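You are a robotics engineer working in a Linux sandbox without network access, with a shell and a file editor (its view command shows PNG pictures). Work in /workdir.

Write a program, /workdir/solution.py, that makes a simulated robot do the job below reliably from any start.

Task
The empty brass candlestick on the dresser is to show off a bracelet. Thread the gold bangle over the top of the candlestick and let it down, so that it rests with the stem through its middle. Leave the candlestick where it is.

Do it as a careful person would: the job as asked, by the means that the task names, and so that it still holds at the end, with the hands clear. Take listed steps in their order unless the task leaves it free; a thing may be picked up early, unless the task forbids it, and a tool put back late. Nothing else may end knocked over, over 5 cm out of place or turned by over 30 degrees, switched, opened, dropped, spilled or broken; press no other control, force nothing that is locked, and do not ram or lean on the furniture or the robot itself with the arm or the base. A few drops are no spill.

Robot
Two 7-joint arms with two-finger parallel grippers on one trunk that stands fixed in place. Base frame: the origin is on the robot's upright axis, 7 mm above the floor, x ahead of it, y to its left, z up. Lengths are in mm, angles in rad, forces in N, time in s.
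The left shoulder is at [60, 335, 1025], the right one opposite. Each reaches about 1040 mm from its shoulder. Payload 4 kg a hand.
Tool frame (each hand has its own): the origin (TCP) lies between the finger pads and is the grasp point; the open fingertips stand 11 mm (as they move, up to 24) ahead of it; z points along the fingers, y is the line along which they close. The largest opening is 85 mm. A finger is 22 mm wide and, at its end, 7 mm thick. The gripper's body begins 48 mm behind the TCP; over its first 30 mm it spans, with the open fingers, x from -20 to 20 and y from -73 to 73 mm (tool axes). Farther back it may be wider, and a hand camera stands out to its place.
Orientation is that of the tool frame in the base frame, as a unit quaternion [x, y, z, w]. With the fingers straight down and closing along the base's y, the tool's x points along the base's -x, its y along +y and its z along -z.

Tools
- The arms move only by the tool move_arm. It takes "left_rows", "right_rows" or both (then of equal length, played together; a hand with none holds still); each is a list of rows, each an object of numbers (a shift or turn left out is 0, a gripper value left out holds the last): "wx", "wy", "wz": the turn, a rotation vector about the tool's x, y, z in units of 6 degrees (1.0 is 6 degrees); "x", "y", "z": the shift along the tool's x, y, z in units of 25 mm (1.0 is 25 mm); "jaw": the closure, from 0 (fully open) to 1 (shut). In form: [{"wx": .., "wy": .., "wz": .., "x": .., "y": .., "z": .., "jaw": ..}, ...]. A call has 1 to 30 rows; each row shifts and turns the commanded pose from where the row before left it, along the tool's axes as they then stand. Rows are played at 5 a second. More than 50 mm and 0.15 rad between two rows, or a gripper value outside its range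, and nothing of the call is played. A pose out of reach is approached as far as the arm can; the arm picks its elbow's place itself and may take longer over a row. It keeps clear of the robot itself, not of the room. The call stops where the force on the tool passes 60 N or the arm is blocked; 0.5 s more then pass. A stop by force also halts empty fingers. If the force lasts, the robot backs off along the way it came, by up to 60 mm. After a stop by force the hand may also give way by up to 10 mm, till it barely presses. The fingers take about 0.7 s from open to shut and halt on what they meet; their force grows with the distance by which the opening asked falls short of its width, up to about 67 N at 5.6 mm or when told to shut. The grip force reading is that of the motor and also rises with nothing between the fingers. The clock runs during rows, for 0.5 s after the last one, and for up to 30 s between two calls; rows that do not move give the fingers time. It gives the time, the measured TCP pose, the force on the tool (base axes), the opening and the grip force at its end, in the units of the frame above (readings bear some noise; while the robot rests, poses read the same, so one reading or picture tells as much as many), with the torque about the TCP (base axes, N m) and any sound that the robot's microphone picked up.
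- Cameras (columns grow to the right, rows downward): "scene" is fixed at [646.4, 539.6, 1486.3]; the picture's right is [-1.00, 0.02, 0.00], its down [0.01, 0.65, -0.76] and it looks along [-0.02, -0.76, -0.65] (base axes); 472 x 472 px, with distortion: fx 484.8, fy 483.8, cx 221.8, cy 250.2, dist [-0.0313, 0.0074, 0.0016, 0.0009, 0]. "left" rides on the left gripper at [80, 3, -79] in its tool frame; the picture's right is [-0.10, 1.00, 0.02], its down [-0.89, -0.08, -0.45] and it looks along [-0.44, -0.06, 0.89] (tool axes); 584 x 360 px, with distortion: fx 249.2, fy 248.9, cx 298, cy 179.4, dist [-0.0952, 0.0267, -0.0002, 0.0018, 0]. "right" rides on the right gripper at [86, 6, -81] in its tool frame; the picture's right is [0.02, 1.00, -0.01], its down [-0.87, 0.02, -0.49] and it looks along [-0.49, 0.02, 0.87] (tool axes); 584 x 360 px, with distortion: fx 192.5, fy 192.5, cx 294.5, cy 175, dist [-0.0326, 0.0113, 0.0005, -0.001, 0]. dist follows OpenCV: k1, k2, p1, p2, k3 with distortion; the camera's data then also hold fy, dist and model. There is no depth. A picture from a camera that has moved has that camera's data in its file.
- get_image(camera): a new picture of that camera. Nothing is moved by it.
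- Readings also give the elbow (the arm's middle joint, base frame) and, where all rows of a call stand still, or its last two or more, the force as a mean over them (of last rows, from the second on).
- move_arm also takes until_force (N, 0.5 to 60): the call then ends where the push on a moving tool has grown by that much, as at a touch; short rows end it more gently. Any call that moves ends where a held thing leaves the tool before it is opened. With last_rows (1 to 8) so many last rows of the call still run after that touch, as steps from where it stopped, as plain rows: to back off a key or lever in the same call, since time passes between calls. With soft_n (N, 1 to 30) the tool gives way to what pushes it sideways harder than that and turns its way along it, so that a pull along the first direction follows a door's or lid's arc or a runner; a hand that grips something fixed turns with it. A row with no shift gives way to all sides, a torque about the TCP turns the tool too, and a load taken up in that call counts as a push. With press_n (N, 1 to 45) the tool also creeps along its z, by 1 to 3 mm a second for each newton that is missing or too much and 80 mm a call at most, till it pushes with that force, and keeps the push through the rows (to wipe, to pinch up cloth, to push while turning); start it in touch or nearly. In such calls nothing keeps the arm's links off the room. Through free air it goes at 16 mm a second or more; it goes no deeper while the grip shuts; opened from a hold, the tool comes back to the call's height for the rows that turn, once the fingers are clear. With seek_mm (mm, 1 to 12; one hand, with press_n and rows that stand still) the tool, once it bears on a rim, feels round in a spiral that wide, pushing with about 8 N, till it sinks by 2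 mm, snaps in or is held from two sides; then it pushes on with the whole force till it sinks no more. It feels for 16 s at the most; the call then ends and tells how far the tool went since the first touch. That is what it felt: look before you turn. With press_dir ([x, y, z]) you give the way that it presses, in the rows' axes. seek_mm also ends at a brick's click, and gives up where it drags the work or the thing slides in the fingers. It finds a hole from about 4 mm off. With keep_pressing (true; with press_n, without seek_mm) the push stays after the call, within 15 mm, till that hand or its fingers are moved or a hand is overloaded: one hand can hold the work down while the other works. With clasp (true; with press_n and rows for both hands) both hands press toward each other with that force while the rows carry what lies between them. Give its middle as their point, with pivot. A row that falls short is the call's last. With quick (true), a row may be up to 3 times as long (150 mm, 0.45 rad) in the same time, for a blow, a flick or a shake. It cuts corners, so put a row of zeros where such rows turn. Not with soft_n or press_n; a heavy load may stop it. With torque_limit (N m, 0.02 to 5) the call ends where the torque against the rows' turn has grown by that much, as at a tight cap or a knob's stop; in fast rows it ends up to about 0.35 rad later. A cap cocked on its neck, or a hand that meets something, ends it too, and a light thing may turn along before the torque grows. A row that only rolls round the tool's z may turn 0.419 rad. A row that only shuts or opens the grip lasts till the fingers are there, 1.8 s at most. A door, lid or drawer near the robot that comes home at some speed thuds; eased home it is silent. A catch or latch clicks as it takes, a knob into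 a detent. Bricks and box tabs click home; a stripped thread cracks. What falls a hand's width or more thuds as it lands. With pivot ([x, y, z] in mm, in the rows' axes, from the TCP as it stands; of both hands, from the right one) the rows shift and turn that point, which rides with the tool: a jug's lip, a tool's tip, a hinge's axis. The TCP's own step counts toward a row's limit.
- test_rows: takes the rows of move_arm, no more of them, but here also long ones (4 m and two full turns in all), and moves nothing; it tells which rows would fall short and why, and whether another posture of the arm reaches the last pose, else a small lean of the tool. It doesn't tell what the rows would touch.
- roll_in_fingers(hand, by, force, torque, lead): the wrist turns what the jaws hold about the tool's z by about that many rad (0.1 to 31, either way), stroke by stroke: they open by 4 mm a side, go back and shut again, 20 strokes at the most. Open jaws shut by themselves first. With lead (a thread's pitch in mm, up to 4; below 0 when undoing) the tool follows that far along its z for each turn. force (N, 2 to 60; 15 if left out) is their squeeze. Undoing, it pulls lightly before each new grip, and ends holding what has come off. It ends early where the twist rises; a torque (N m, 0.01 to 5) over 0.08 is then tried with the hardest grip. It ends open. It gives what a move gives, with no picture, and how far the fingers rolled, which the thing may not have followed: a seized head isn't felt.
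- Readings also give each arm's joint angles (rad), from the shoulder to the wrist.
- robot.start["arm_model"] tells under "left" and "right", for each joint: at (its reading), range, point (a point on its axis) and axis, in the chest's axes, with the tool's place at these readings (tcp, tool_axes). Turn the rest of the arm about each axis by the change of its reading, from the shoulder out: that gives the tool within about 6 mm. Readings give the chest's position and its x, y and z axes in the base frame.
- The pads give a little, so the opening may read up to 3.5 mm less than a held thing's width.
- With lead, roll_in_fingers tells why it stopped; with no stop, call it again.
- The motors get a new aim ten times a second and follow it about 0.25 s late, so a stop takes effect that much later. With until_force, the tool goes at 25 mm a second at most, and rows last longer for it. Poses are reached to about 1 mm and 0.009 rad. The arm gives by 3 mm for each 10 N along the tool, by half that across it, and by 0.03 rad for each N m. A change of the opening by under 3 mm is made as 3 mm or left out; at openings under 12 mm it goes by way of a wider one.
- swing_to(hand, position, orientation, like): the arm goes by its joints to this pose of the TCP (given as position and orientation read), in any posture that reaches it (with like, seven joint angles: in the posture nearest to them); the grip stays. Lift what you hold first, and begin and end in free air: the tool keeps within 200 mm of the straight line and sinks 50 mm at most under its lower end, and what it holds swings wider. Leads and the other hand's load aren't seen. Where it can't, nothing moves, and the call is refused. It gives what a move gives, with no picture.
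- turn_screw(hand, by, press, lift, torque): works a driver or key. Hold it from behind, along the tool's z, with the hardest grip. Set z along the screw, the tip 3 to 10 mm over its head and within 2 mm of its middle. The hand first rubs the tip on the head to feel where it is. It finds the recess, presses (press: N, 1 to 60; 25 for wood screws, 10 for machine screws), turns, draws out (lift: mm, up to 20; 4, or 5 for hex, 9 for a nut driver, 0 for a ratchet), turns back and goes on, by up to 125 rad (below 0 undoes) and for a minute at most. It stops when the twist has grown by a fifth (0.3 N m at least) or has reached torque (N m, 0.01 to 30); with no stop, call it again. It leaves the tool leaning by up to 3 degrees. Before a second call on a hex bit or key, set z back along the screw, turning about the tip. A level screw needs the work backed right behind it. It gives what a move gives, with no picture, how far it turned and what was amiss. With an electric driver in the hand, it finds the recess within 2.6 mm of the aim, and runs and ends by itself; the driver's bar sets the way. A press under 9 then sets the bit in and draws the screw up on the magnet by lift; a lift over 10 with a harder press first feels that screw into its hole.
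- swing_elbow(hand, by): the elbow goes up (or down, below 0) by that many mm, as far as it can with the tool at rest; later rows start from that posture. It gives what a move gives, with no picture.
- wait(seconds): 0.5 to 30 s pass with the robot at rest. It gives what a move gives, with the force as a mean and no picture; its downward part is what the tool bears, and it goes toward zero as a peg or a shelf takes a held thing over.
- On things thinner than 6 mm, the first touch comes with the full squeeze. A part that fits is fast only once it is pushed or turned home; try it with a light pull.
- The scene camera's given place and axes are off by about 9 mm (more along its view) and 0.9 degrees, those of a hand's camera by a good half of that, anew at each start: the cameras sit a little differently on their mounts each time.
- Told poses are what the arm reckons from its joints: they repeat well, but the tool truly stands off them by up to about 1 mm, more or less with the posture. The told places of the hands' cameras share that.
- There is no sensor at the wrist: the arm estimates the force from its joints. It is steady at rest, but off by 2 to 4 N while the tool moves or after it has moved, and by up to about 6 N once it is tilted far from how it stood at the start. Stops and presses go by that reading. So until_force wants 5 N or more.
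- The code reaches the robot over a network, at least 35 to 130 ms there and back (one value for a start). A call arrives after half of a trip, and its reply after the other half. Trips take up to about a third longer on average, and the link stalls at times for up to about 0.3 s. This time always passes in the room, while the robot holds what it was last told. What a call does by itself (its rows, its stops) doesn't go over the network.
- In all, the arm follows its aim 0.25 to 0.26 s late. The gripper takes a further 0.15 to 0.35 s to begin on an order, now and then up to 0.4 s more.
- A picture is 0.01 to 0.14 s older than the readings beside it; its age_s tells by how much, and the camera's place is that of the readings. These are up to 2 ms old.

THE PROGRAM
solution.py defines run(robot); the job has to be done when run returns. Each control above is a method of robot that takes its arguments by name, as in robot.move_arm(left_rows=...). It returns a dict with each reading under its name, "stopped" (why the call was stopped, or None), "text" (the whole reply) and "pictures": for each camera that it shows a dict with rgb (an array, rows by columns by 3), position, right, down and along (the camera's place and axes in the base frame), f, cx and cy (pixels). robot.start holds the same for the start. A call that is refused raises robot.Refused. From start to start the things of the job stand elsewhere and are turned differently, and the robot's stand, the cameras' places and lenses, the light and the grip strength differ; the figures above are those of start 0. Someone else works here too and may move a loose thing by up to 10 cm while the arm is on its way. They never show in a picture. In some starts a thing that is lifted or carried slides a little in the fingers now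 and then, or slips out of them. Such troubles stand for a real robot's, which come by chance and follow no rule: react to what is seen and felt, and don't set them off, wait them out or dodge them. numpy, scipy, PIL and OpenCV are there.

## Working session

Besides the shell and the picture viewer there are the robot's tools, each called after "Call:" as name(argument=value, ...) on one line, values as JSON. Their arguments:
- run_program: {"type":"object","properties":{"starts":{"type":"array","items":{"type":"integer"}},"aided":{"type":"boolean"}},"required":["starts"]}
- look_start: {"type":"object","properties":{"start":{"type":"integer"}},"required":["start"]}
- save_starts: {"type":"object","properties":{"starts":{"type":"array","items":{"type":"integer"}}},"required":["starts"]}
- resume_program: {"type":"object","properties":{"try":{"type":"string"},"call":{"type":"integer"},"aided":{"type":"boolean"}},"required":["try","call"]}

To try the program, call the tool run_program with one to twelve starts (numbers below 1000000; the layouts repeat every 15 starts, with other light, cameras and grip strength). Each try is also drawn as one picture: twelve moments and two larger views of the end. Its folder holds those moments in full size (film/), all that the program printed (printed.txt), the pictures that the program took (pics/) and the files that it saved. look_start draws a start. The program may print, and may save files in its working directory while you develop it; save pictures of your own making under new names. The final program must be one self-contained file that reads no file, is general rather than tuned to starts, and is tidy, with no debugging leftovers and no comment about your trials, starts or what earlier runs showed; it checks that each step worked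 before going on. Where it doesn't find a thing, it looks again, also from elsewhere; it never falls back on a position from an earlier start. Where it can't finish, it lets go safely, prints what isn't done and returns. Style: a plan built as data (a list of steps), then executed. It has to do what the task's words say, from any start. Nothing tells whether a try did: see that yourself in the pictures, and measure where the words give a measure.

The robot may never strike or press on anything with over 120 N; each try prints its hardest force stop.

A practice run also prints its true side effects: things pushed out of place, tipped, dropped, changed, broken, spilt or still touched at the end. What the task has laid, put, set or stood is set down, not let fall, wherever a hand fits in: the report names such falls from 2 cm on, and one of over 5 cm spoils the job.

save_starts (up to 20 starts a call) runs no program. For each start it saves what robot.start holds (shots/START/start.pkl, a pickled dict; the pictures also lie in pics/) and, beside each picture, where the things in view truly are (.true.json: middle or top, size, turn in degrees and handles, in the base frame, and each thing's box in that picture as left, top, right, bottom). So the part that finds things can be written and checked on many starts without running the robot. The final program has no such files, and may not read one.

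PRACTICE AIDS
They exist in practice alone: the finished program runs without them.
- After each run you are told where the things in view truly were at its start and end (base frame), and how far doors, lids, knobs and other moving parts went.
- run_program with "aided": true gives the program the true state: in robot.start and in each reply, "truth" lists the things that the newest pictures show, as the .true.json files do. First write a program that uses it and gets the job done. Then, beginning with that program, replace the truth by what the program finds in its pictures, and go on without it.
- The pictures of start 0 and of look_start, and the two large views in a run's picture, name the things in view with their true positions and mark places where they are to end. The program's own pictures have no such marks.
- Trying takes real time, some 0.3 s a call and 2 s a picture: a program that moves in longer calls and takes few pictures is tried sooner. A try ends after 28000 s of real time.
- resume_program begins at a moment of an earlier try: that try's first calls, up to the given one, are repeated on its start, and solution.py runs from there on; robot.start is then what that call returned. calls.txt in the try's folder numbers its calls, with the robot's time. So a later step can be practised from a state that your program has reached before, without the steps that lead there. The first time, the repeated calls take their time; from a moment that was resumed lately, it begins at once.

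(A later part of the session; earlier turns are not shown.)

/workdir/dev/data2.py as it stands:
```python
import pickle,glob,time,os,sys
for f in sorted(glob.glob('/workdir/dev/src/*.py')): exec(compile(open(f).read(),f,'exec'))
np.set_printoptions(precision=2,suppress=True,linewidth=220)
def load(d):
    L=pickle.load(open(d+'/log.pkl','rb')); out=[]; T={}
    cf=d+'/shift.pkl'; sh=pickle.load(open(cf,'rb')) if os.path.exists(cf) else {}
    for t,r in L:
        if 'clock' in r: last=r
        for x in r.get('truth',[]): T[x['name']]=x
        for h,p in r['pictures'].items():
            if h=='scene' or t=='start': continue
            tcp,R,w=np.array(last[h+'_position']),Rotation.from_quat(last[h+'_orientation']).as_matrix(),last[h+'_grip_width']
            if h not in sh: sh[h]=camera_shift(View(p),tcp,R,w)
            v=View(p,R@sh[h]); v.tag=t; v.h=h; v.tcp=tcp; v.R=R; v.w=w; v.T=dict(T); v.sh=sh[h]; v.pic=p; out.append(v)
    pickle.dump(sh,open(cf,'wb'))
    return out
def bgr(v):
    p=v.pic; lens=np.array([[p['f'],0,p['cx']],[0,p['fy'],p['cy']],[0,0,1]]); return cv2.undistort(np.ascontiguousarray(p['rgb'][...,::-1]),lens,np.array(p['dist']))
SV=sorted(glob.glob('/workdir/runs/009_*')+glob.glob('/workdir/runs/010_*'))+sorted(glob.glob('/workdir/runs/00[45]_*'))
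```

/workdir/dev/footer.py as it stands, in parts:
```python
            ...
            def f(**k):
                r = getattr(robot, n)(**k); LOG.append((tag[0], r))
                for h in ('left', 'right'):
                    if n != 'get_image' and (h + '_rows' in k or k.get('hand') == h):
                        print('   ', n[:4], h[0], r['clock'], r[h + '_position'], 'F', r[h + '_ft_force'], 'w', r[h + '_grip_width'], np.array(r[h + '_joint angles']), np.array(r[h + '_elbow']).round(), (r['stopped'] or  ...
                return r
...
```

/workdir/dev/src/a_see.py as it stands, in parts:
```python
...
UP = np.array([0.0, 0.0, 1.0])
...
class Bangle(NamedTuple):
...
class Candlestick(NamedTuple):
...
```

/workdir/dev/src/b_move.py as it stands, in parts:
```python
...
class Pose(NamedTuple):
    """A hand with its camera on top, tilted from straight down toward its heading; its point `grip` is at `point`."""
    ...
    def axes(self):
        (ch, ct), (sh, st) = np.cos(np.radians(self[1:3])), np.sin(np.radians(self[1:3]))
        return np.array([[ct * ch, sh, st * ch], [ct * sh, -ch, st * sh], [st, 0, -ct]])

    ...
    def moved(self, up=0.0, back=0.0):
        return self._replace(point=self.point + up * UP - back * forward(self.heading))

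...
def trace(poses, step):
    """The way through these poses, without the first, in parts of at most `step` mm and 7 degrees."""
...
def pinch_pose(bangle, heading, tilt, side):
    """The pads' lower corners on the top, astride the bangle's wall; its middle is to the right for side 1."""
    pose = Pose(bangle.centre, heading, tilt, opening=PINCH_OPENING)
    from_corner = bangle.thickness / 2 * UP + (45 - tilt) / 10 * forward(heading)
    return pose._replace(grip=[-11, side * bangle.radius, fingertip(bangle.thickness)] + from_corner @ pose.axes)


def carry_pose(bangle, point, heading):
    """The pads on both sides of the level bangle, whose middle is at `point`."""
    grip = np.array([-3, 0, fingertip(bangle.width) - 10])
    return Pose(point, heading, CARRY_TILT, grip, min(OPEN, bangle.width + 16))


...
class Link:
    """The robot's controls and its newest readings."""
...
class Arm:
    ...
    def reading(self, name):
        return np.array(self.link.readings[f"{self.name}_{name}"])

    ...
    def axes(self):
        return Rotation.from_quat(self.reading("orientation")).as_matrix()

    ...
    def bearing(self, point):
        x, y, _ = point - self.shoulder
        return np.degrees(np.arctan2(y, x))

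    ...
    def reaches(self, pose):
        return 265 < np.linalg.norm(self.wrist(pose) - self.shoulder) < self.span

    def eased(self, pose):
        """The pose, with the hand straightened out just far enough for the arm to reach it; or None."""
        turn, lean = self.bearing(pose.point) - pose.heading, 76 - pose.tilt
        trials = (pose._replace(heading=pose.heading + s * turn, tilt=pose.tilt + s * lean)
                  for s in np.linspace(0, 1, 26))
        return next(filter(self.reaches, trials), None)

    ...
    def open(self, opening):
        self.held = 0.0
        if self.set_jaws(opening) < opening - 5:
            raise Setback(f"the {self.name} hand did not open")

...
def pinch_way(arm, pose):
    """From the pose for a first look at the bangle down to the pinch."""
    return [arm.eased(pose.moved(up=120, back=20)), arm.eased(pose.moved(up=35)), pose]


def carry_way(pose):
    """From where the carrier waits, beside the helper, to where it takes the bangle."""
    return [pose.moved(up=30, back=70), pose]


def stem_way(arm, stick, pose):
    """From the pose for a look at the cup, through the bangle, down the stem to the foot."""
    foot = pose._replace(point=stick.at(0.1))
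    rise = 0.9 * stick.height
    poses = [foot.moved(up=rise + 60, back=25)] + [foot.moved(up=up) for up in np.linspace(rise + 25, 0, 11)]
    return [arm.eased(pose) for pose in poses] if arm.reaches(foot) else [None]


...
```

```bash
cd /workdir/runs && for d in 012_start{0,1,2,3,4,7,8,9,11,12}; do echo == $d; grep -v -e "^    swin" $d/out.txt | awk '/^look from the front/{skip=1} /^withdraw/{skip=1} /^(reach|bring|pinch|hand|let|see)/{skip=0} !skip' | grep -v "=>" | sed -e 's/F \[[^]]*\]//' -e 's/stopped in row.*changed by.*/TOUCH/' | cut -c1-150 | awk '/^[a-z]/{if(l)print l; print; l=""; next}{l=$0} END{print l}'; done
```

```text
== 012_start0
reach for the bangle ['left', -73.6, 25.0, 1.0]
    move l 72.1 [782.8, 14.1, 762.7]  w 26.1 [ 0.4  1.3  0.4  0.5 -0.9  1.2  1.3] [ 445.  190. 1119.]  
bring the carrier near ['right', 16.4]
    move r 80.2 [682.5, -15.7, 786.4]  w 76.5 [ 1.2  1.3  1.   1.9 -3.   0.8  2. ] [ 211.   53. 1112.]  
pinch the bangle ['left']
    move l 82.8 [781.8, 15.5, 759.9]  w 6.0 [ 0.4  1.3  0.4  0.6 -0.9  1.1  1.3] [ 443.  188. 1124.]  
hand it over ['left', 'right']
    move l 89.3 [781.8, 15.1, 774.9]  w 26.1 [ 0.4  1.3  0.4  0.5 -0.9  1.2  1.3] [ 442.  189. 1130.]  
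bring it over the cup ['right', 23.5]
    move r 102.8 [845.1, 4.0, 934.6]  w 59.7 [ 0.8  1.   0.7  1.4 -2.3  0.5  1.9] [ 325.  -83. 1239.]  
let it down the stem ['right']
    move r 116.1 [844.3, 3.6, 760.4]  w 59.7 [ 0.8  1.4  0.8  1.3 -2.8  0.6  2. ] [ 352.  -35. 1094.] TOUCH
let go of it ['right']
    move r 120.7 [820.7, -6.7, 970.0]  w 75.9 [ 0.8  0.9  0.8  1.5 -2.3  0.5  1.9] [ 301.  -92. 1275.]  
see that it lies round the stem ['right', 23.5]

== 012_start1
reach for the bangle ['left', -58.6, 25.0, 1.0]
    move l 64.1 [734.4, 69.9, 854.7]  w 25.5 [ 0.4  1.   0.4  1.1 -0.8  1.   1.2] [ 380.  195. 1262.]  
bring the carrier near ['right', 31.4]
    move r 72.0 [646.4, 11.5, 879.9]  w 82.5 [ 1.2  1.1  1.   2.  -2.7  1.   2.1] [ 216.    4. 1227.]  
pinch the bangle ['left']
    move l 74.5 [735.1, 68.3, 852.5]  w 5.5 [ 0.4  1.   0.4  1.1 -0.8  1.   1.2] [ 380.  193. 1261.]  
hand it over ['left', 'right']
    move l 80.0 [735.1, 67.9, 866.9]  w 26.0 [ 0.4  1.   0.4  1.1 -0.8  1.   1.2] [ 376.  194. 1267.]  
bring it over the cup ['right', 47.0]
    move r 95.2 [963.4, 35.5, 1049.8]  w 65.5 [ 0.3  1.3  0.8  0.2 -1.6  0.8  0.9] [ 444. -204. 1142.]  
let it down the stem ['right']
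    move r 110.6 [963.6, 34.3, 853.4]  w 65.5 [ 0.3  1.5  0.7  0.2 -1.7  0.7  1.2] [ 464. -214. 1038.] TOUCH
let go of it ['right']
    move r 114.8 [946.3, 16.3, 1086.2]  w 81.5 [ 0.3  1.2  0.8  0.2 -1.5  0.9  0.8] [ 439. -220. 1170.]  
see that it lies round the stem ['right', 47.0]

== 012_start2
reach for the bangle ['left', -49.1, 25.0, 1.0]
    move l 64.3 [756.0, 171.4, 783.4]  w 25.6 [ 0.3  1.   0.4  1.2 -1.   0.8  1.4] [ 410.  229. 1235.]  
bring the carrier near ['right', 40.9]
    move r 71.6 [675.5, 103.9, 806.8]  w 78.1 [ 1.   1.2  0.8  1.7 -2.7  0.9  2.2] [ 267.    4. 1176.]  
pinch the bangle ['left']
    move l 74.4 [754.2, 173.6, 780.7]  w 5.1 [ 0.3  1.   0.4  1.2 -1.   0.8  1.4] [ 411.  230. 1235.]  
hand it over ['left', 'right']
    move l 80.0 [754.6, 173.5, 795.1]  w 25.9 [ 0.3  1.   0.4  1.2 -0.9  0.8  1.3] [ 405.  228. 1243.]  
bring it over the cup ['right', 28.3]
    move r 92.4 [805.9, 67.1, 967.3]  w 60.8 [ 0.9  1.   0.7  1.4 -2.2  0.4  1.8] [ 291.  -73. 1265.]  
let it down the stem ['right']
    move r 105.7 [809.0, 68.7, 781.2]  w 60.8 [ 0.9  1.4  0.8  1.4 -2.7  0.6  2. ] [ 320.  -11. 1111.] TOUCH
let go of it ['right']
    move r 109.9 [786.4, 57.4, 1005.1]  w 78.1 [ 0.9  0.8  0.7  1.4 -2.1  0.4  1.8] [ 272.  -95. 1302.]  
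see that it lies round the stem ['right', 28.3]

== 012_start3
reach for the bangle ['left', -65.3, 25.0, 1.0]
    move l 69.7 [783.3, 4.7, 789.9]  w 25.9 [ 0.4  1.3  0.4  0.6 -0.8  1.1  1.1] [ 430.  178. 1155.]  
bring the carrier near ['right', 24.7]
    move r 76.8 [686.9, -39.2, 813.9]  w 78.5 [ 1.   1.2  0.9  2.  -2.9  1.   2.1] [ 268.    7. 1166.]  
pinch the bangle ['left']
    move l 79.7 [781.5, 6.3, 787.9]  w 5.2 [ 0.4  1.2  0.4  0.6 -0.8  1.1  1.1] [ 429.  176. 1156.]  
hand it over ['left', 'right']
    move l 85.3 [781.0, 7.4, 801.8]  w 25.9 [ 0.4  1.2  0.4  0.7 -0.8  1.1  1.1] [ 426.  177. 1165.]  
bring it over the cup ['right', 2.2]
    move r 100.2 [673.9, -304.1, 973.5]  w 61.2 [ 0.8  0.8  1.1  2.2 -2.5  0.9  2.1] [ 268. -122. 1326.]  
let it down the stem ['right']
    move r 112.9 [673.5, -304.7, 788.8]  w 61.2 [ 0.7  1.3  0.9  2.2 -3.   1.2  2.2] [ 378.  -77. 1133.] TOUCH
let go of it ['right']
    move r 117.3 [647.5, -305.7, 1008.2]  w 78.5 [ 0.9  0.6  1.2  2.3 -2.4  0.8  2.2] [ 224. -142. 1364.]  
see that it lies round the stem ['right', 2.2]

== 012_start4
reach for the bangle ['left', -54.4, 25.0, 1.0]
    move l 55.1 [711.3, 128.2, 919.1]  w 26.0 [ 0.4  0.8  0.5  1.2 -0.8  1.   1.2] [ 342.  218. 1316.]  
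reach for the bangle ['left', -56.1, 25.0, 1.0]
    move l 119.4 [682.8, 84.3, 885.2]  w 25.5 [ 0.5  0.8  0.4  1.3 -0.8  0.9  1.2] [ 333.  200. 1317.]  
bring the carrier near ['right', 33.9]
    move r 126.5 [592.9, 23.1, 907.5]  w 85.1 [ 1.2  0.9  1.   2.2 -2.7  1.   2.2] [ 182.  -17. 1278.]  
pinch the bangle ['left']
    move l 129.1 [681.7, 83.4, 882.7]  w 6.0 [ 0.5  0.8  0.4  1.3 -0.8  0.9  1.3] [ 335.  203. 1317.]  
hand it over ['left', 'right']
    move l 134.9 [681.7, 84.2, 897.2]  w 26.0 [ 0.5  0.8  0.4  1.3 -0.8  0.9  1.2] [ 331.  204. 1322.]  
bring it over the cup ['right', -12.2]
    move r 148.8 [902.3, -222.1, 1092.5]  w 69.9 [ 0.3  0.8  0.1  1.1 -2.1 -0.4  1.9] [ 341. -237. 1324.]  
let it down the stem ['right']
    move r 164.0 [904.7, -223.4, 883.5]  w 69.9 [ 0.7  1.3  1.   1.3 -2.1  0.2  1.1] [ 364.  -65. 1146.] TOUCH
let go of it ['right']
    move r 168.5 [879.6, -219.5, 1127.8]  w 85.1 [ 0.3  0.7  0.   1.1 -2.1 -0.5  1.9] [ 318. -251. 1347.]  
see that it lies round the stem ['right', -12.2]

== 012_start7
reach for the bangle ['left', -61.3, 25.0, 1.0]
    move l 68.9 [735.4, 33.6, 787.7]  w 25.6 [ 0.4  1.1  0.4  1.  -0.8  0.9  1.3] [ 400.  177. 1220.]  
reach for the bangle ['left', -65.1, 25.0, 1.0]
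    move l 142.2 [711.3, -38.1, 786.6]  w 25.9 [ 0.5  1.1  0.3  1.  -0.8  0.9  1.2] [ 388.  146. 1214.]  
bring the carrier near ['right', 24.9]
    move r 148.9 [616.5, -78.8, 811.5]  w 79.2 [ 2.8 -1.4  2.1  2.2 -0.2 -1.2  1.1] [ 453. -453. 1111.]  
pinch the bangle ['left']
    move l 151.4 [710.1, -34.4, 785.1]  w 5.6 [ 0.5  1.1  0.3  1.  -0.8  0.8  1.2] [ 387.  150. 1218.]  
hand it over ['left', 'right']
    move l 156.8 [709.8, -34.2, 800.1]  w 25.9 [ 0.5  1.1  0.3  1.  -0.8  0.9  1.2] [ 383.  151. 1226.]  
bring it over the cup ['right', 5.1]
    move r 171.9 [650.1, -285.1, 968.3]  w 61.6 [ 2.3 -0.9  1.9  2.3 -0.6 -1.   1.1] [ 297. -551. 1294.]  
let it down the stem ['right']
    move r 184.8 [649.2, -285.2, 785.9]  w 61.6 [ 2.5 -1.4  2.2  2.3 -0.1 -1.3  1. ] [ 395. -576. 1095.] TOUCH
let go of it ['right']
    move r 189.3 [623.1, -286.4, 1003.6]  w 79.5 [ 2.3 -0.8  1.8  2.3 -0.7 -0.9  1.1] [ 252. -542. 1334.]  
see that it lies round the stem ['right', 5.1]

== 012_start8
reach for the bangle ['left', -51.1, 25.0, 1.0]
    move l 60.6 [742.5, 209.4, 891.8]  w 26.0 [ 0.3  0.9  0.5  1.2 -0.9  1.1  1.3] [ 376.  244. 1289.]  
bring the carrier near ['right', 38.9]
    move r 66.7 [658.7, 143.7, 916.1]  w 85.2 [ 0.3  0.9 -0.6  1.7 -0.4 -0.6  0.8] [ 380. -239. 1283.]  
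pinch the bangle ['left']
    move l 69.4 [741.3, 212.7, 889.7]  w 6.0 [ 0.3  0.9  0.5  1.2 -0.9  1.1  1.4] [ 377.  247. 1289.]  
hand it over ['left', 'right']
    move l 74.7 [741.4, 212.3, 904.0]  w 26.0 [ 0.3  0.9  0.5  1.2 -0.9  1.1  1.3] [ 372.  246. 1295.]  
bring it over the cup ['right', 22.9]
    move r 88.1 [932.6, -72.9, 1101.5]  w 68.8 [ 0.3  0.9  0.2  0.9 -0.7  0.4  0.7] [ 373. -240. 1291.]  
let it down the stem ['right']
    move r 103.2 [933.2, -72.7, 890.8]  w 68.8 [ 0.   1.2 -0.5  1.1 -0.6 -0.2  1.1] [ 449. -331. 1184.] TOUCH
let go of it ['right']
    move r 107.5 [909.3, -83.8, 1134.3]  w 85.2 [ 0.3  0.8  0.2  0.9 -0.7  0.4  0.6] [ 349. -246. 1319.]  
see that it lies round the stem ['right', 22.9]

== 012_start9
reach for the bangle ['left', -64.3, 25.0, 1.0]
    move l 64.8 [761.1, 9.2, 873.9]  w 25.8 [ 0.4  1.1  0.4  0.7 -0.8  1.1  1.1] [ 401.  179. 1221.]  
bring the carrier near ['right', 25.7]
    move r 71.4 [666.3, -37.7, 896.6]  w 85.3 [ 1.   0.9  0.9  2.1 -2.7  0.9  2.3] [ 241.  -38. 1268.]  
pinch the bangle ['left']
    move l 74.0 [761.8, 9.8, 870.9]  w 6.1 [ 0.4  1.1  0.4  0.7 -0.8  1.1  1.1] [ 404.  182. 1217.]  
hand it over ['left', 'right']
    move l 79.2 [761.8, 9.4, 884.9]  w 25.8 [ 0.4  1.1  0.4  0.7 -0.7  1.2  1.1] [ 400.  183. 1224.]  
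bring it over the cup ['right', -3.0]
    move r 93.8 [653.3, -358.2, 1081.5]  w 69.7 [ 0.8  0.3  1.1  2.1 -2.3  0.4  2.2] [ 162. -231. 1421.]  
let it down the stem ['right']
    move r 109.3 [651.0, -357.8, 873.3]  w 69.7 [ 0.6  1.   1.   2.3 -2.8  1.2  2.3] [ 358. -128. 1243.] TOUCH
let go of it ['right']
    move r 114.3 [626.2, -357.2, 1116.1]  w 85.3 [ 1.   0.1  1.2  2.1 -2.3  0.2  2.2] [ 104. -276. 1440.]  
see that it lies round the stem ['right', -3.0]

== 012_start11
reach for the bangle ['left', -60.9, 25.0, 1.0]
    move l 60.3 [768.3, 60.0, 877.3]  w 25.9 [ 0.4  1.   0.4  0.8 -0.8  1.1  1.2] [ 401.  202. 1236.]  
reach for the bangle ['left', -35.4, 25.0, 1.0]
    move l 130.7 [847.1, 42.3, 877.1]  w 26.2 [ 0.4  1.3  0.4  0.3 -0.5  1.2  0.4] [ 438.  197. 1154.]  
bring the carrier near ['right', 54.6]
    move r 136.2 [785.7, -44.5, 900.1]  w 85.1 [ 0.4  1.   0.5  1.4 -1.9  1.   2.1] [ 397. -213. 1248.]  
pinch the bangle ['left']
    move l 139.7 [846.6, 42.4, 875.2]  w 6.1 [ 0.4  1.2  0.4  0.4 -0.5  1.1  0.4] [ 434.  195. 1162.]  
hand it over ['left', 'right']
    move l 145.0 [846.5, 42.3, 887.9]  w 25.9 [ 0.4  1.2  0.4  0.3 -0.5  1.2  0.4] [ 437.  198. 1158.]  
bring it over the cup ['right', 19.4]
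    move r 156.1 [933.6, -17.5, 1108.7]  w 53.8 [ 0.6  1.   0.9  0.7 -1.4  0.6  0.7] [ 367. -138. 1240.] stopped in row 14 (right hand): the held thin
reach for the bangle ['left', -20.7, 45.0, 1.0]
    move l 224.5 [875.2, 61.0, 875.8]  w 25.6 [ 0.4  1.   0.3  1.  -0.7  0.4  0.5] [ 396.  191. 1237.]  
pinch the bangle ['left']
    move l 227.2 [877.1, 60.9, 873.5]  w 6.1 [ 0.4  1.   0.3  1.  -0.7  0.4  0.5] [ 396.  188. 1235.]  
lay it where there is room ['left', '']
    move l 233.2 [758.1, 82.9, 873.2]  w 25.9 [ 0.3  0.8 -0.1  1.6 -0.6 -0.   0.7] [ 355.  257. 1316.]  
reach for the bangle ['left', -60.8, 25.0, 1.0]
    move l 298.0 [779.6, 69.3, 878.1]  w 25.9 [ 0.4  1.1  0.4  0.8 -0.8  1.1  1.1] [ 409.  208. 1225.]  
bring the carrier near ['right', 29.2]
    move r 304.5 [687.6, 15.7, 901.0]  w 85.1 [ 1.   0.9  0.8  1.9 -2.7  0.8  2.2] [ 243.  -38. 1267.]  
pinch the bangle ['left']
    move l 306.8 [779.2, 68.2, 875.2]  w 7.0 [ 0.4  1.1  0.4  0.8 -0.8  1.2  1.1] [ 410.  205. 1222.]  
hand it over ['left', 'right']
    move l 312.3 [778.8, 68.1, 889.1]  w 25.9 [ 0.4  1.1  0.4  0.7 -0.8  1.2  1.1] [ 407.  207. 1229.]  
bring it over the cup ['right', 19.4]
    move r 325.4 [974.7, -12.7, 1085.7]  w 70.4 [ 0.5  1.2  0.9  0.4 -1.1  0.6  0.3] [ 406. -156. 1190.]  
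let it down the stem ['right']
    move r 340.5 [976.9, -10.6, 874.0]  w 70.4 [ 0.5  1.3  0.5  0.7 -1.4  0.2  1. ] [ 426. -150. 1126.] TOUCH
let go of it ['right']
    move r 344.8 [954.1, -20.6, 1113.3]  w 85.1 [ 0.5  1.1  0.9  0.6 -1.1  0.6  0.4] [ 384. -150. 1223.]  
see that it lies round the stem ['right', 19.4]

== 012_start12
reach for the bangle ['right', 80.2, 25.0, -1.0]
    move r 69.6 [720.7, 93.5, 777.9]  w 25.7 [ 0.5  1.3  0.4  0.6 -0.8  1.1  1.2] [ 412. -133. 1145.]  
bring the carrier near ['left', -9.8]
    move l 76.9 [616.1, 113.6, 802.4]  w 81.1 [ 3.  -1.3  2.3  2.2 -0.3 -1.5  0.8] [ 462.  373. 1144.]  
pinch the bangle ['right']
    move r 79.5 [720.4, 93.3, 776.7]  w 6.7 [ 0.5  1.3  0.4  0.6 -0.8  1.1  1.2] [ 413. -134. 1144.]  
hand it over ['right', 'left']
    move r 85.1 [719.9, 93.4, 791.4]  w 25.9 [ 0.5  1.3  0.4  0.6 -0.8  1.1  1.2] [ 411. -135. 1152.]  
bring it over the cup ['left', -32.9]
    move l 99.5 [648.5, -44.9, 964.1]  w 64.1 [ 3.  -1.   2.   2.  -0.6 -0.8  1.2] [ 399.  371. 1271.]  
let it down the stem ['left']
    move l 113.1 [644.2, -43.7, 777.4]  w 64.1 [ 3.  -1.4  2.2  1.9 -0.2 -1.   1.1] [ 474.  356. 1099.] TOUCH
let go of it ['left']
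    move l 117.3 [622.0, -28.3, 1004.2]  w 80.9 [ 2.9 -0.8  2.   2.  -0.7 -0.8  1.2] [ 360.  383. 1316.]  
see that it lies round the stem ['left', -32.9]
```

```bash
cd /workdir/dev && cat > ik.py <<'E'
from data2 import *
class Rb: pass
def mk(d):
    L=pickle.load(open(d+'/log.pkl','rb')); rb=Rb(); rb.start=L[0][1]; link=Link(rb); return L,link,Arm(link,'left'),Arm(link,'right')
def fk(a,q):
    P,Ln=a.points.copy(),a.lines.copy()
    for i in range(7):
        t=Rotation.from_rotvec(Ln[i]*(q[i]-a.angles[i])); P[i:],Ln[i:]=P[i]+t.apply(P[i:]-P[i]),t.apply(Ln[i:])
    return P,Ln
def sim(a,q,poses,W=np.ones(7)):
    q=np.array(q,float)
    for p in trace(poses,20):
        for k in range(3):
            P,Ln=fk(a,q)
            e=np.r_[(p.tcp-P[7])/1000,Rotation.from_matrix(p.axes@Ln[7:]).as_rotvec()]
            J=np.hstack([np.cross(Ln[:7],P[7]-P[:7])/1000,Ln[:7]]).T*W
            q=q+W*(J.T@np.linalg.solve(J@J.T+1e-5*np.eye(6),e))
    return q,fk(a,q)[0][3]
if __name__=='__main__':
  for d in ('012_start5','012_start6'):
    L,link,l,r=mk('/workdir/runs/'+d)
    for a in (l,r):
        prev=None
        for t,x in L[:70]:
            if 'clock' not in x: continue
            link.readings=x; cur=(a.pose,a.reading('joint angles'),a.reading('elbow'))
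            if prev and np.linalg.norm(cur[0].point-prev[0].point)>30 and 'unwind' not in t and x['clock']>11:
                q,e=sim(a,prev[1],[prev[0],cur[0]]); print(a.name,t[:20].ljust(20),cur[1],cur[2],'| sim',q,e.round())
            prev=cur
E
python ik.py
```

```text
left look from the front  [-0.99 -0.27 -0.43  1.59 -0.7   1.14  0.78] [  -8.3  236.9 1430. ] | sim [-0.99 -0.27 -0.43  1.59 -0.7   1.14  0.78] [  -8.  238. 1430.]
left look from the front  [-1.26 -0.6  -0.99  1.44 -0.64  1.14  0.11] [ -22.1  102.1 1369. ] | sim [-1.25 -0.59 -0.99  1.43 -0.63  1.13  0.1 ] [ -23.  105. 1371.]
left look from above      [-1.83 -0.56 -1.43  1.16 -0.73  1.13  0.14] [ 106.9  105.9 1378.1] | sim [-1.83 -0.56 -1.43  1.16 -0.73  1.13  0.14] [ 107.  107. 1378.]
left look from above      [-2.4  -0.64 -1.8   0.77 -0.98  1.24  0.29] [ 241.1  146.  1356.9] | sim [-2.4  -0.64 -1.81  0.77 -0.98  1.23  0.29] [ 240.  147. 1358.]
left look from above      [-2.94 -0.62 -1.92  0.76 -1.19  1.34  0.63] [ 301.   266.  1363.9] | sim [-2.94 -0.61 -1.94  0.76 -1.16  1.33  0.62] [ 298.  267. 1366.]
left withdraw the left ha [-1.71 -0.29 -0.79  1.54 -0.97  1.36  1.06] [  71.2  205.  1426.9] | sim [-1.66 -0.28 -0.77  1.54 -0.94  1.33  1.04] [  63.  211. 1429.]
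left reach for the bangle [ 0.07  1.09  0.58  0.33 -1.07  1.78  1.53] [ 435.   308.1 1215.1] | sim [ 0.08  1.09  0.6   0.34 -1.09  1.78  1.54] [ 434.  307. 1215.]
left reach for the bangle [ 0.1   1.29  0.58  0.08 -1.02  1.81  1.56] [ 464.  298. 1139.] | sim [ 0.11  1.27  0.6   0.12 -1.03  1.8   1.58] [ 462.  294. 1145.]
left reach for the bangle [ 0.17  1.24  0.59  0.35 -0.98  1.67  1.71] [ 455.3  270.  1157.8] | sim [ 0.16  1.25  0.59  0.34 -0.99  1.68  1.71] [ 455.  272. 1156.]
left withdraw the left ha [ 0.07  1.09  0.52  0.33 -1.02  1.77  1.52] [ 434.1  311.  1215.9] | sim [ 0.07  1.1   0.55  0.32 -1.05  1.78  1.53] [ 435.  310. 1214.]
left withdraw the left ha [ 0.33 -0.25  0.58  1.58 -0.26  0.98  0.52] [ -34.9  368.9 1433. ] | sim [ 0.32 -0.25  0.57  1.58 -0.27  0.98  0.53] [ -35.  368. 1433.]
left look from the front  [-1.21  0.13 -0.29  1.26 -0.71  1.29  1.06] [  73.9  383.2 1442. ] | sim [ 0.04  0.23  1.36  1.3  -1.08  1.55  1.27] [ 164.  336. 1433.]
left look from the front  [-1.11 -0.24 -0.44  1.58 -0.77  1.19  0.91] [   9.8  240.9 1433.1] | sim [-1.11 -0.24 -0.44  1.58 -0.77  1.19  0.9 ] [  10.  242. 1433.]
left look from the front  [-1.29 -0.61 -0.9   1.49 -0.72  1.16  0.25] [ -15.    97.  1367.8] | sim [-1.29 -0.6  -0.9   1.49 -0.72  1.15  0.25] [ -16.   99. 1368.]
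left look from above      [-1.85 -0.54 -1.38  1.19 -0.79  1.15  0.24] [ 112.   114.1 1382.1] | sim [-1.86 -0.54 -1.38  1.19 -0.79  1.15  0.24] [ 112.  113. 1382.]
left look from above      [-2.43 -0.63 -1.77  0.83 -1.03  1.24  0.38] [ 241.9  155.  1362.1] | sim [-2.43 -0.62 -1.78  0.83 -1.03  1.24  0.38] [ 241.  156. 1363.]
left look from above      [-3.02 -0.63 -1.92  0.73 -1.25  1.37  0.67] [ 310.2  285.9 1359.8] | sim [-3.03 -0.63 -1.94  0.73 -1.23  1.37  0.67] [ 309.  288. 1362.]
left withdraw the left ha [-1.81 -0.32 -0.82  1.54 -1.01  1.41  1.09] [  85.   194.9 1423.1] | sim [-1.7  -0.29 -0.78  1.54 -0.96  1.35  1.05] [  68.  207. 1427.]
left reach for the bangle [ 0.05  1.12  0.56  0.25 -1.08  1.8   1.5 ] [ 441.1  315.9 1203.8] | sim [ 0.06  1.12  0.57  0.26 -1.08  1.79  1.5 ] [ 440.  314. 1206.]
left reach for the bangle [ 0.11  1.26  0.58  0.14 -1.    1.79  1.6 ] [ 460.   292.1 1148.8] | sim [ 0.09  1.3   0.59  0.05 -1.04  1.82  1.55] [ 465.  300. 1135.]
left reach for the bangle [ 0.16  1.25  0.64  0.33 -1.03  1.69  1.71] [ 456.  271. 1153.] | sim [ 0.16  1.25  0.59  0.33 -0.98  1.68  1.71] [ 456.  273. 1155.]
right look from the front  [-0.98 -0.27 -0.43  1.59 -0.7   1.14  0.78] [  -9.1 -237.  1429.1] | sim [-0.94 -0.27 -0.4   1.59 -0.68  1.13  0.77] [ -12. -242. 1430.]
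right look from the front  [-1.26 -0.61 -0.98  1.44 -0.65  1.14  0.13] [ -21.9 -100.  1367.8] | sim [-1.24 -0.59 -0.99  1.44 -0.62  1.13  0.1 ] [ -25. -107. 1372.]
right look from above      [-1.83 -0.56 -1.42  1.16 -0.75  1.13  0.15] [ 107.8 -104.  1377. ] | sim [-1.82 -0.56 -1.42  1.16 -0.74  1.13  0.15] [ 107. -105. 1378.]
right look from above      [-2.4  -0.65 -1.78  0.78 -1.    1.24  0.3 ] [ 242.1 -145.2 1356.9] | sim [-2.4  -0.65 -1.79  0.78 -0.99  1.23  0.3 ] [ 241. -145. 1357.]
right look from above      [-2.93 -0.62 -1.9   0.76 -1.2   1.34  0.63] [ 300.1 -264.  1364.1] | sim [-2.93 -0.61 -1.93  0.76 -1.17  1.33  0.62] [ 298. -265. 1366.]
right withdraw the right h [-1.74 -0.3  -0.79  1.54 -0.99  1.37  1.07] [  74.9 -201.  1424.9] | sim [-1.66 -0.28 -0.76  1.54 -0.95  1.34  1.05] [  64. -210. 1428.]
right bring the carrier ne [ 0.82  0.76 -0.43  1.1   1.43  1.25 -1.67] [ 261.  -124.1 1332. ] | sim [ 0.8   0.77 -0.47  1.1   1.46  1.27 -1.67] [ 266. -127. 1330.]
right withdraw the right h [ 0.61 -0.31  0.72  1.57 -0.09  0.97  0.37] [ -38.  -406.  1426.9] | sim [ 0.23 -0.23  0.52  1.57 -0.31  1.    0.55] [ -31. -358. 1435.]
right look from the front  [-0.65 -0.02  0.18  1.42 -0.7   1.22  0.99] [  49.9 -329.9 1445. ] | sim [ 0.81 -0.29  1.24  1.44 -0.21  1.06  0.64] [ -11. -418. 1430.]
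right look from the front  [-0.5  -0.27 -0.23  1.62 -0.45  1.    0.51] [ -42.9 -280.  1430. ] | sim [-0.52 -0.27 -0.24  1.62 -0.47  1.    0.52] [ -43. -277. 1430.]
right look from the front  [-1.09 -0.38 -1.31  1.37 -0.11  1.03 -0.34] [ -22.  -193.  1413.9] | sim [-1.08 -0.35 -1.34  1.37 -0.05  1.03 -0.39] [ -19. -204. 1419.]
right look from above      [-1.85 -0.44 -1.79  1.09 -0.35  1.05 -0.14] [  98.9 -149.  1402.8] | sim [-1.86 -0.43 -1.81  1.09 -0.33  1.04 -0.15] [  99. -151. 1404.]
right look from above      [-2.43 -0.6  -2.1   0.7  -0.69  1.16  0.14] [ 234.  -160.  1368.9] | sim [-2.44 -0.59 -2.13  0.71 -0.67  1.16  0.13] [ 233. -163. 1370.]
right look from above      [-2.92 -0.53 -2.22  0.8  -0.88  1.2   0.53] [ 267.9 -266.2 1386. ] | sim [-2.92 -0.53 -2.21  0.8  -0.89  1.2   0.53] [ 268. -266. 1385.]
right withdraw the right h [-2.57  0.25 -2.33  1.54 -0.21  0.99  0.51] [ -32.8 -371.  1433.1] | sim [-2.52  0.27 -2.31  1.54 -0.17  0.98  0.48] [ -36. -378. 1432.]
left look from the front  [-1.01 -0.27 -0.44  1.59 -0.72  1.15  0.79] [  -7.   235.1 1429. ] | sim [-0.9  -0.26 -0.37  1.59 -0.67  1.12  0.76] [ -14.  246. 1430.]
left look from the front  [-1.26 -0.61 -0.97  1.44 -0.66  1.14  0.12] [ -23.   100.  1367.9] | sim [-1.26 -0.61 -0.97  1.44 -0.65  1.14  0.13] [ -23.  100. 1367.]
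left look from above      [-1.77 -0.58 -1.42  1.29 -0.76  1.03  0.18] [  96.    95.8 1373. ] | sim [-1.77 -0.58 -1.42  1.29 -0.76  1.03  0.18] [  96.   96. 1373.]
left look from above      [-2.33 -0.65 -1.8   0.93 -0.98  1.13  0.37] [ 227.1  132.9 1357. ] | sim [-2.33 -0.64 -1.8   0.93 -0.98  1.13  0.37] [ 227.  133. 1358.]
left look from above      [-2.86 -0.61 -1.92  0.93 -1.18  1.24  0.73] [ 292.   248.1 1366.1] | sim [-2.87 -0.6  -1.95  0.93 -1.16  1.23  0.72] [ 290.  250. 1369.]
left withdraw the left ha [-1.73 -0.29 -0.8   1.53 -0.96  1.36  1.05] [  71.9  204.9 1426. ] | sim [-1.65 -0.27 -0.77  1.53 -0.93  1.33  1.03] [  62.  213. 1429.]
left look from the front  [-1.23  0.13 -0.31  1.27 -0.71  1.28  1.06] [  73.1  382.  1442.1] | sim [ 0.05  0.23  1.36  1.3  -1.08  1.54  1.26] [ 163.  336. 1433.]
left look from the front  [-1.13 -0.23 -0.45  1.56 -0.76  1.21  0.89] [  12.1  242.1 1434. ] | sim [-1.13 -0.24 -0.45  1.56 -0.76  1.21  0.89] [  12.  241. 1433.]
left look from the front  [-1.29 -0.61 -0.9   1.48 -0.73  1.17  0.26] [ -15.    98.1 1367.9] | sim [-1.29 -0.61 -0.89  1.48 -0.73  1.17  0.25] [ -15.   98. 1368.]
left look from above      [-1.79 -0.57 -1.36  1.34 -0.82  1.03  0.29] [  99.2  102.2 1375.9] | sim [-1.79 -0.57 -1.36  1.34 -0.82  1.03  0.29] [  99.  102. 1376.]
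left look from above      [-2.36 -0.63 -1.77  0.97 -1.03  1.14  0.45] [ 231.   142.  1361.1] | sim [-2.36 -0.63 -1.77  0.97 -1.03  1.14  0.45] [ 231.  143. 1361.]
left look from above      [-2.96 -0.63 -1.94  0.88 -1.23  1.29  0.77] [ 306.   271.9 1360.8] | sim [-2.97 -0.63 -1.95  0.88 -1.22  1.29  0.77] [ 305.  272. 1362.]
left withdraw the left ha [-1.79 -0.33 -0.81  1.55 -1.02  1.4   1.09] [  84.   192.1 1421.9] | sim [-1.66 -0.29 -0.76  1.55 -0.96  1.34  1.05] [  64.  205. 1427.]
left reach for the bangle [ 0.48  0.47  0.51  1.63 -0.71  0.89  1.2 ] [ 236.   245.8 1398.2] | sim [ 0.48  0.47  0.51  1.63 -0.71  0.89  1.2 ] [ 236.  246. 1398.]
left reach for the bangle [ 0.44  0.61  0.42  1.7  -0.86  0.71  1.34] [ 283.   231.1 1368.1] | sim [ 0.44  0.61  0.42  1.7  -0.86  0.71  1.34] [ 283.  231. 1368.]
left reach for the bangle [ 0.39  0.67  0.34  1.74 -0.94  0.61  1.45] [ 303.9  235.2 1354.9] | sim [ 0.4   0.67  0.35  1.74 -0.95  0.62  1.46] [ 304.  234. 1354.]
right look from the front  [-0.99 -0.27 -0.43  1.6  -0.7   1.14  0.79] [  -9.  -236.1 1429. ] | sim [-0.89 -0.26 -0.37  1.6  -0.67  1.12  0.76] [ -15. -247. 1430.]
right look from the front  [-1.26 -0.59 -0.98  1.43 -0.65  1.15  0.12] [ -21.1 -103.  1369.8] | sim [-1.25 -0.58 -0.99  1.43 -0.62  1.14  0.11] [ -22. -108. 1373.]
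right look from above      [-1.77 -0.57 -1.43  1.28 -0.73  1.02  0.17] [  94.9  -99.1 1375. ] | sim [-1.77 -0.58 -1.42  1.28 -0.75  1.03  0.18] [  96.  -97. 1374.]
right look from above      [-2.33 -0.64 -1.82  0.94 -0.97  1.12  0.37] [ 225.9 -135.  1359.1] | sim [-2.33 -0.64 -1.82  0.93 -0.96  1.12  0.37] [ 226. -136. 1359.]
right look from above      [-2.86 -0.6  -1.93  0.93 -1.17  1.23  0.72] [ 290.  -248.  1368.1] | sim [-2.86 -0.59 -1.96  0.93 -1.14  1.22  0.72] [ 287. -250. 1370.]
right withdraw the right h [-2.37  0.3  -2.25  1.54 -0.06  0.96  0.38] [ -36.1 -400.9 1428.9] | sim [-1.62 -0.26 -0.76  1.54 -0.92  1.31  1.02] [  59. -216. 1430.]
right reach for the bangle [ 0.55  1.08  0.34  0.39 -0.62  1.4   0.86] [ 380.9 -141.8 1220.1] | sim [ 0.54  1.09  0.32  0.36 -0.61  1.41  0.85] [ 384. -143. 1217.]
right reach for the bangle [ 0.59  1.13  0.3   0.57 -0.63  1.18  0.93] [ 380.  -122.9 1203. ] | sim [ 0.59  1.13  0.32  0.57 -0.64  1.19  0.94] [ 380. -122. 1202.]
right withdraw the right h [ 0.55  1.07  0.3   0.41 -0.59  1.38  0.86] [ 379.  -142.1 1225.1] | sim [ 0.55  1.07  0.32  0.4  -0.61  1.39  0.86] [ 380. -142. 1223.]
right withdraw the right h [ 0.36 -0.24  0.61  1.57 -0.26  0.99  0.52] [ -29.1 -369.9 1434. ] | sim [ 0.31 -0.23  0.58  1.56 -0.29  1.    0.55] [ -28. -364. 1435.]
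right look from the front  [-0.62 -0.02  0.21  1.42 -0.7   1.22  0.99] [  50.9 -331.1 1446.1] | sim [ 0.41 -0.1   1.13  1.43 -0.57  1.17  0.91] [  31. -352. 1444.]
right look from the front  [-0.47 -0.26 -0.21  1.6  -0.44  1.01  0.5 ] [ -40.  -285.  1430.9] | sim [-0.49 -0.26 -0.22  1.6  -0.45  1.01  0.51] [ -40. -283. 1431.]
right look from the front  [-1.07 -0.36 -1.31  1.38 -0.07  1.02 -0.37] [ -23.9 -199.1 1416. ] | sim [-1.04 -0.33 -1.34  1.38  0.01  1.01 -0.43] [ -21. -213. 1421.]
right look from above      [-1.8  -0.43 -1.81  1.23 -0.3   0.92 -0.16] [  88.1 -152.  1404.9] | sim [-1.8  -0.42 -1.83  1.23 -0.28  0.92 -0.17] [  88. -155. 1407.]
right look from above      [-2.38 -0.57 -2.17  0.89 -0.61  1.01  0.16] [ 215.9 -160.  1376.9] | sim [-2.38 -0.57 -2.17  0.89 -0.61  1.01  0.16] [ 216. -159. 1377.]
right look from above      [-2.89 -0.5  -2.29  0.96 -0.84  1.07  0.59] [ 255.  -264.  1392.1] | sim [-2.89 -0.5  -2.29  0.96 -0.84  1.07  0.59] [ 255. -264. 1392.]
right withdraw the right h [-2.61  0.24 -2.36  1.54 -0.23  0.99  0.52] [ -31.9 -365.  1434. ] | sim [-2.6   0.25 -2.36  1.54 -0.21  0.99  0.51] [ -33. -367. 1434.]
right bring the carrier ne [ 3.06 -1.25  1.97  2.22 -0.36 -1.18  1.19] [ 458.2 -347.1 1161.2] | sim [ 3.14 -1.09  2.16  2.22 -0.3  -1.08  0.95] [ 431. -314. 1223.]
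```

```bash
cd /workdir/dev && nproc && cat > ik2.py <<'E'
from ik import *
from multiprocessing import Pool
L,link,l,r=mk('/workdir/runs/012_start5')
def skew(v): return np.array([[0,-v[2],v[1]],[v[2],0,-v[0]],[-v[1],v[0],0]])
for a in (l,r):
    a.K=np.array([skew(v/np.linalg.norm(v)) for v in a.lines[:7]]); a.K2=a.K@a.K; a.seg=np.diff(a.points,axis=0)
def fk(a,q):
    d=q-a.angles; Rs=np.eye(3)+np.sin(d)[:,None,None]*a.K+(1-np.cos(d))[:,None,None]*a.K2
    for i in range(1,7): Rs[i]=Rs[i-1]@Rs[i]
    P=np.vstack([a.points[0],a.points[0]+np.cumsum((Rs@a.seg[...,None])[...,0],0)])
    return P,(Rs@a.lines[:7,:,None])[...,0],Rs[6]@a.lines[7:].T
def step(a,q,p):
    P,A,R=fk(a,q); E=p.axes@R.T
    e=np.r_[(p.tcp-P[7])/1000,(E[2,1]-E[1,2])/2,(E[0,2]-E[2,0])/2,(E[1,0]-E[0,1])/2]
    J=np.hstack([np.cross(A,P[7]-P[:7])/1000,A]).T
    return P,A,J,e
def sim(a,q,poses):
    out=[]
    for p in trace(poses,20):
        for k in range(4):
            P,A,J,e=step(a,q,p); dq=J.T@np.linalg.solve(J@J.T+1e-5*np.eye(6),e); m=np.abs(dq).max(); q=q+dq*min(1,0.25/m)
            if m<0.05: break
        out.append(np.r_[q,P[3],P[5]])
    return np.array(out)
def post(a,p,outw,q0):
    q=np.array(q0,float)
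    for k in range(150):
        P,A,J,e=step(a,q,p); inv=J.T@np.linalg.inv(J@J.T+1e-4*np.eye(6))
        el=np.r_[np.cross(A[:3],P[3]-P[:3])@[0,outw*a.side,1]/800,np.zeros(4)]
        dq=inv@e+(el-inv@J@el)*(k<140); q=q+dq*0.3/max(0.3,np.abs(dq).max())
    return q
def cases(n,seed=0):
    g=np.random.default_rng(seed); out=[]
    while len(out)<n:
        top=g.uniform(730,870); b=Bangle(np.array([g.uniform(590,850),g.uniform(-100,280),top+3]),30)
        s=Candlestick(np.array([g.uniform(640,990),g.uniform(-400,250),top]),195)
        c,h=(r,l) if g.random()<.6 else (l,r)
        hd=c.bearing(b.centre)+np.clip(g.normal(0,20),-55,55); th=c.bearing(s.base)+np.clip(g.normal(0,22),-60,60)
        if not -10<=hd*h.side<=95: continue
        pw=pinch_way(h,pinch_pose(b,hd-90*h.side,25,h.side)); cw=carry_way(carry_pose(b,b.centre+15*UP,hd)); sw=stem_way(c,s,carry_pose(b,s.base,th))
        if not(all(p and h.reaches(p) for p in pw) and all(p and c.reaches(p) for p in cw+sw)): continue
        def via(a,p,z): return a.eased(p.moved(up=max(0,z-p.point[2])))
        lift=top+g.uniform(150,330)
        hw=[via(h,pw[0],lift)]+pw; hw=hw+hw[::-1]
        cw=[via(c,cw[0],lift)]+cw+[via(c,cw[1],top+g.uniform(100,260))]+sw+sw[::-1]
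        if all(hw) and all(cw): out.append((c,h,hw,cw,top))
    return out
C=cases(120)
def stats(T,a,top):
    q=T[:,:7]; m=np.minimum(q-a.ranges[:,0],a.ranges[:,1]-q); m[:,3]=np.where(q[:,3]>1,m[:,3],9)
    w,e=T[:,10:13],T[:,7:10]; inw=a.shoulder-w; inw/=np.linalg.norm(inw,axis=1)[:,None]; f=(e-w)/np.linalg.norm(e-w,axis=1)[:,None]
    dev=0
    for al in (50,100,150,200,250,310):
        p=w+al*f; ok=(p[:,0]>540)&(p[:,2]<top+260)
        if ok.any(): dev=max(dev,np.abs(np.cross(inw[:,:2]/np.linalg.norm(inw[:,:2],axis=1)[:,None],al*f[:,:2]))[ok].max())
    return np.r_[m.min(0),(e[:,1]*a.side).min(),(e[:,1]*a.side).max(),e[:,2].min(),dev]
def ev(cfg):
    x,y,z,hd,tilt,outw=cfg
    pk={a:Pose(np.array([x,y*a.side,z],float),-hd*a.side,tilt) for a in (l,r)}
    q={a:post(a,pk[a],outw,[-1.2,.5,-1.2,1.6,0,.5,0]) for a in (l,r)}
    H=np.array([stats(sim(h,q[h],[pk[h]]+hw+[pk[h]]),h,top) for c,h,hw,cw,top in C]); K=np.array([stats(sim(c,q[c],[pk[c]]+cw+[pk[c]]),c,top) for c,h,hw,cw,top in C])
    s=f'{cfg} q {q[l]} elbow {fk(l,q[l])[0][3].round()}'
    for n,S in (('help',H),('carry',K)): s+=f'\n    {n} over limit {(S[:,:7]<0.02).sum(0)} elbow y {S[:,7].min():.0f}..{S[:,8].max():.0f} z>{S[:,9].min():.0f} dev {np.percentile(S[:,10],[50,90,100]).round()}'
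    return s
if __name__=='__main__':
    cf=[(500,400,1300,10,50,o) for o in (.3,.6,1,2)]+[(500,300,1300,10,50,o) for o in (.6,1,2)]+[(540,300,1300,10,63,o) for o in (.6,1,2)]+[(520,300,1300,10,20,o) for o in (0,.3,.6,1)]+[(500,200,1300,20,50,o) for o in (.6,1,2)]
    with Pool(4) as p:
        for s in p.imap(ev,cf): print(s,flush=True)
E
time OMP_NUM_THREADS=1 python -W ignore ik2.py
```

```text
2
(500, 400, 1300, 10, 50, 0.3) q [-2.1   0.41 -2.2   1.54  0.22  0.97  0.15] elbow [ -36.  461. 1414.]
    help over limit [0 0 0 0 0 0 0] elbow y 23..559 z>1070 dev [0. 0. 0.]
    carry over limit [29  0 34  0 19  0 21] elbow y -91..670 z>933 dev [ 14.  82. 114.]
(500, 400, 1300, 10, 50, 0.6) q [-1.69  0.64 -2.28  1.54  0.76  1.16 -0.28] elbow [  14.  573. 1366.]
    help over limit [0 0 0 0 0 0 0] elbow y 142..623 z>1055 dev [0. 0. 0.]
    carry over limit [14  0 19  0  6  0 11] elbow y -91..694 z>898 dev [ 13.  79. 118.]
(500, 400, 1300, 10, 50, 1) q [-1.48  0.77 -2.38  1.54  1.01  1.35 -0.46] elbow [  69.  619. 1331.]
    help over limit [0 0 0 0 0 0 0] elbow y 144..646 z>1038 dev [0. 0. 0.]
    carry over limit [2 0 3 0 3 0 2] elbow y -91..714 z>847 dev [ 39.  96. 117.]
(500, 400, 1300, 10, 50, 2) q [-1.32  0.86 -2.47  1.54  1.18  1.52 -0.56] elbow [ 121.  640. 1303.]
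    help over limit [0 0 0 0 0 0 0] elbow y 143..655 z>1009 dev [ 0.  0. 78.]
    carry over limit [0 0 0 0 0 2 0] elbow y 63..711 z>811 dev [ 40. 103. 116.]
(500, 300, 1300, 10, 50, 0.6) q [-1.5   0.55 -2.34  1.58  0.89  1.19 -0.59] elbow [  59.  548. 1385.]
    help over limit [0 0 0 0 0 0 0] elbow y 143..611 z>1051 dev [0. 0. 0.]
    carry over limit [ 8  0  9  0 18  0 16] elbow y -82..714 z>875 dev [ 19.  93. 120.]
(500, 300, 1300, 10, 50, 1) q [-1.33  0.64 -2.37  1.58  1.05  1.33 -0.7 ] elbow [ 103.  574. 1365.]
    help over limit [0 0 0 0 0 0 0] elbow y 144..624 z>1038 dev [0. 0. 0.]
    carry over limit [2 0 2 0 7 0 6] elbow y -90..713 z>843 dev [ 38.  96. 117.]
(500, 300, 1300, 10, 50, 2) q [-1.19  0.71 -2.41  1.58  1.17  1.47 -0.78] elbow [ 145.  588. 1347.]
    help over limit [0 0 0 0 0 0 0] elbow y 144..633 z>1016 dev [ 0.  0. 79.]
    carry over limit [0 0 0 0 1 1 0] elbow y 64..710 z>817 dev [ 43. 102. 116.]
(540, 300, 1300, 10, 63, 0.6) q [-1.57  0.59 -2.3   1.78  1.11  0.86 -0.76] elbow [  44.  559. 1378.]
    help over limit [0 0 0 0 0 0 0] elbow y 144..632 z>1049 dev [0. 0. 0.]
    carry over limit [11  0 14  0 15  0 13] elbow y -90..713 z>873 dev [ 26.  94. 120.]
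(540, 300, 1300, 10, 63, 1) q [-1.38  0.69 -2.33  1.78  1.28  1.05 -0.87] elbow [  93.  593. 1352.]
    help over limit [0 0 0 0 0 0 0] elbow y 144..642 z>1037 dev [0. 0. 0.]
    carry over limit [1 0 1 0 1 0 1] elbow y -91..714 z>847 dev [ 39.  97. 117.]
(540, 300, 1300, 10, 63, 2) q [-1.23  0.78 -2.38  1.78  1.41  1.23 -0.92] elbow [ 142.  612. 1326.]
    help over limit [0 0 0 0 0 0 0] elbow y 144..646 z>1019 dev [ 0.  0. 79.]
    carry over limit [0 0 0 0 0 0 0] elbow y 64..711 z>823 dev [ 42. 102. 117.]
(520, 300, 1300, 10, 20, 0) q [-0.08  0.2  -0.16  0.86 -0.    1.73  0.1 ] elbow [ 142.  342. 1437.]
    help over limit [0 0 0 0 0 0 0] elbow y 107..437 z>1085 dev [0. 0. 0.]
    carry over limit [ 0  0  0  0 24  1 31] elbow y -78..589 z>976 dev [  9.  71. 103.]
(520, 300, 1300, 10, 20, 0.3) q [-0.55  0.31 -1.01  0.84  0.34  1.76 -0.1 ] elbow [ 160.  401. 1428.]
    help over limit [0 0 0 0 0 0 0] elbow y 136..542 z>1067 dev [0. 0. 0.]
    carry over limit [ 0  0  1  0 16  0 17] elbow y -90..685 z>961 dev [ 11.  78. 116.]
(520, 300, 1300, 10, 20, 0.6) q [-0.64  0.42 -1.41  0.84  0.61  1.83 -0.24] elbow [ 187.  438. 1412.]
    help over limit [0 0 0 0 0 0 0] elbow y 143..576 z>1056 dev [0. 0. 0.]
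    carry over limit [ 1  0  1  0 16  1  9] elbow y -73..676 z>931 dev [ 18.  92. 117.]
(520, 300, 1300, 10, 20, 1) q [-0.64  0.5  -1.64  0.84  0.79  1.9  -0.33] elbow [ 211.  457. 1397.]
    help over limit [0 0 0 0 0 0 0] elbow y 144..608 z>1048 dev [0. 0. 0.]
    carry over limit [ 0  0  0  0 12  6  8] elbow y 58..713 z>879 dev [ 38.  95. 117.]
(500, 200, 1300, 20, 50, 0.6) q [-1.33  0.47 -2.26  1.56  0.81  1.11 -0.56] elbow [  88.  513. 1403.]
    help over limit [0 0 0 0 0 0 0] elbow y 143..595 z>1055 dev [0. 0. 0.]
    carry over limit [ 3  0  5  0 20  0 17] elbow y -91..709 z>886 dev [ 16.  92. 119.]
(500, 200, 1300, 20, 50, 1) q [-1.18  0.54 -2.27  1.56  0.96  1.22 -0.66] elbow [ 126.  533. 1388.]
    help over limit [0 0 0 0 0 0 0] elbow y 144..615 z>1046 dev [0. 0. 0.]
    carry over limit [ 1  0  2  0 10  0  9] elbow y -90..716 z>859 dev [ 37.  95. 117.]
(500, 200, 1300, 20, 50, 2) q [-1.05  0.61 -2.3   1.56  1.08  1.33 -0.74] elbow [ 164.  545. 1371.]
    help over limit [0 0 0 0 0 0 0] elbow y 144..628 z>1034 dev [ 0.  0. 80.]
    carry over limit [0 0 0 0 4 0 4] elbow y 64..711 z>834 dev [ 40.  98. 118.]
real	0m29.941s
user	0m55.934s
sys	0m0.125s
```

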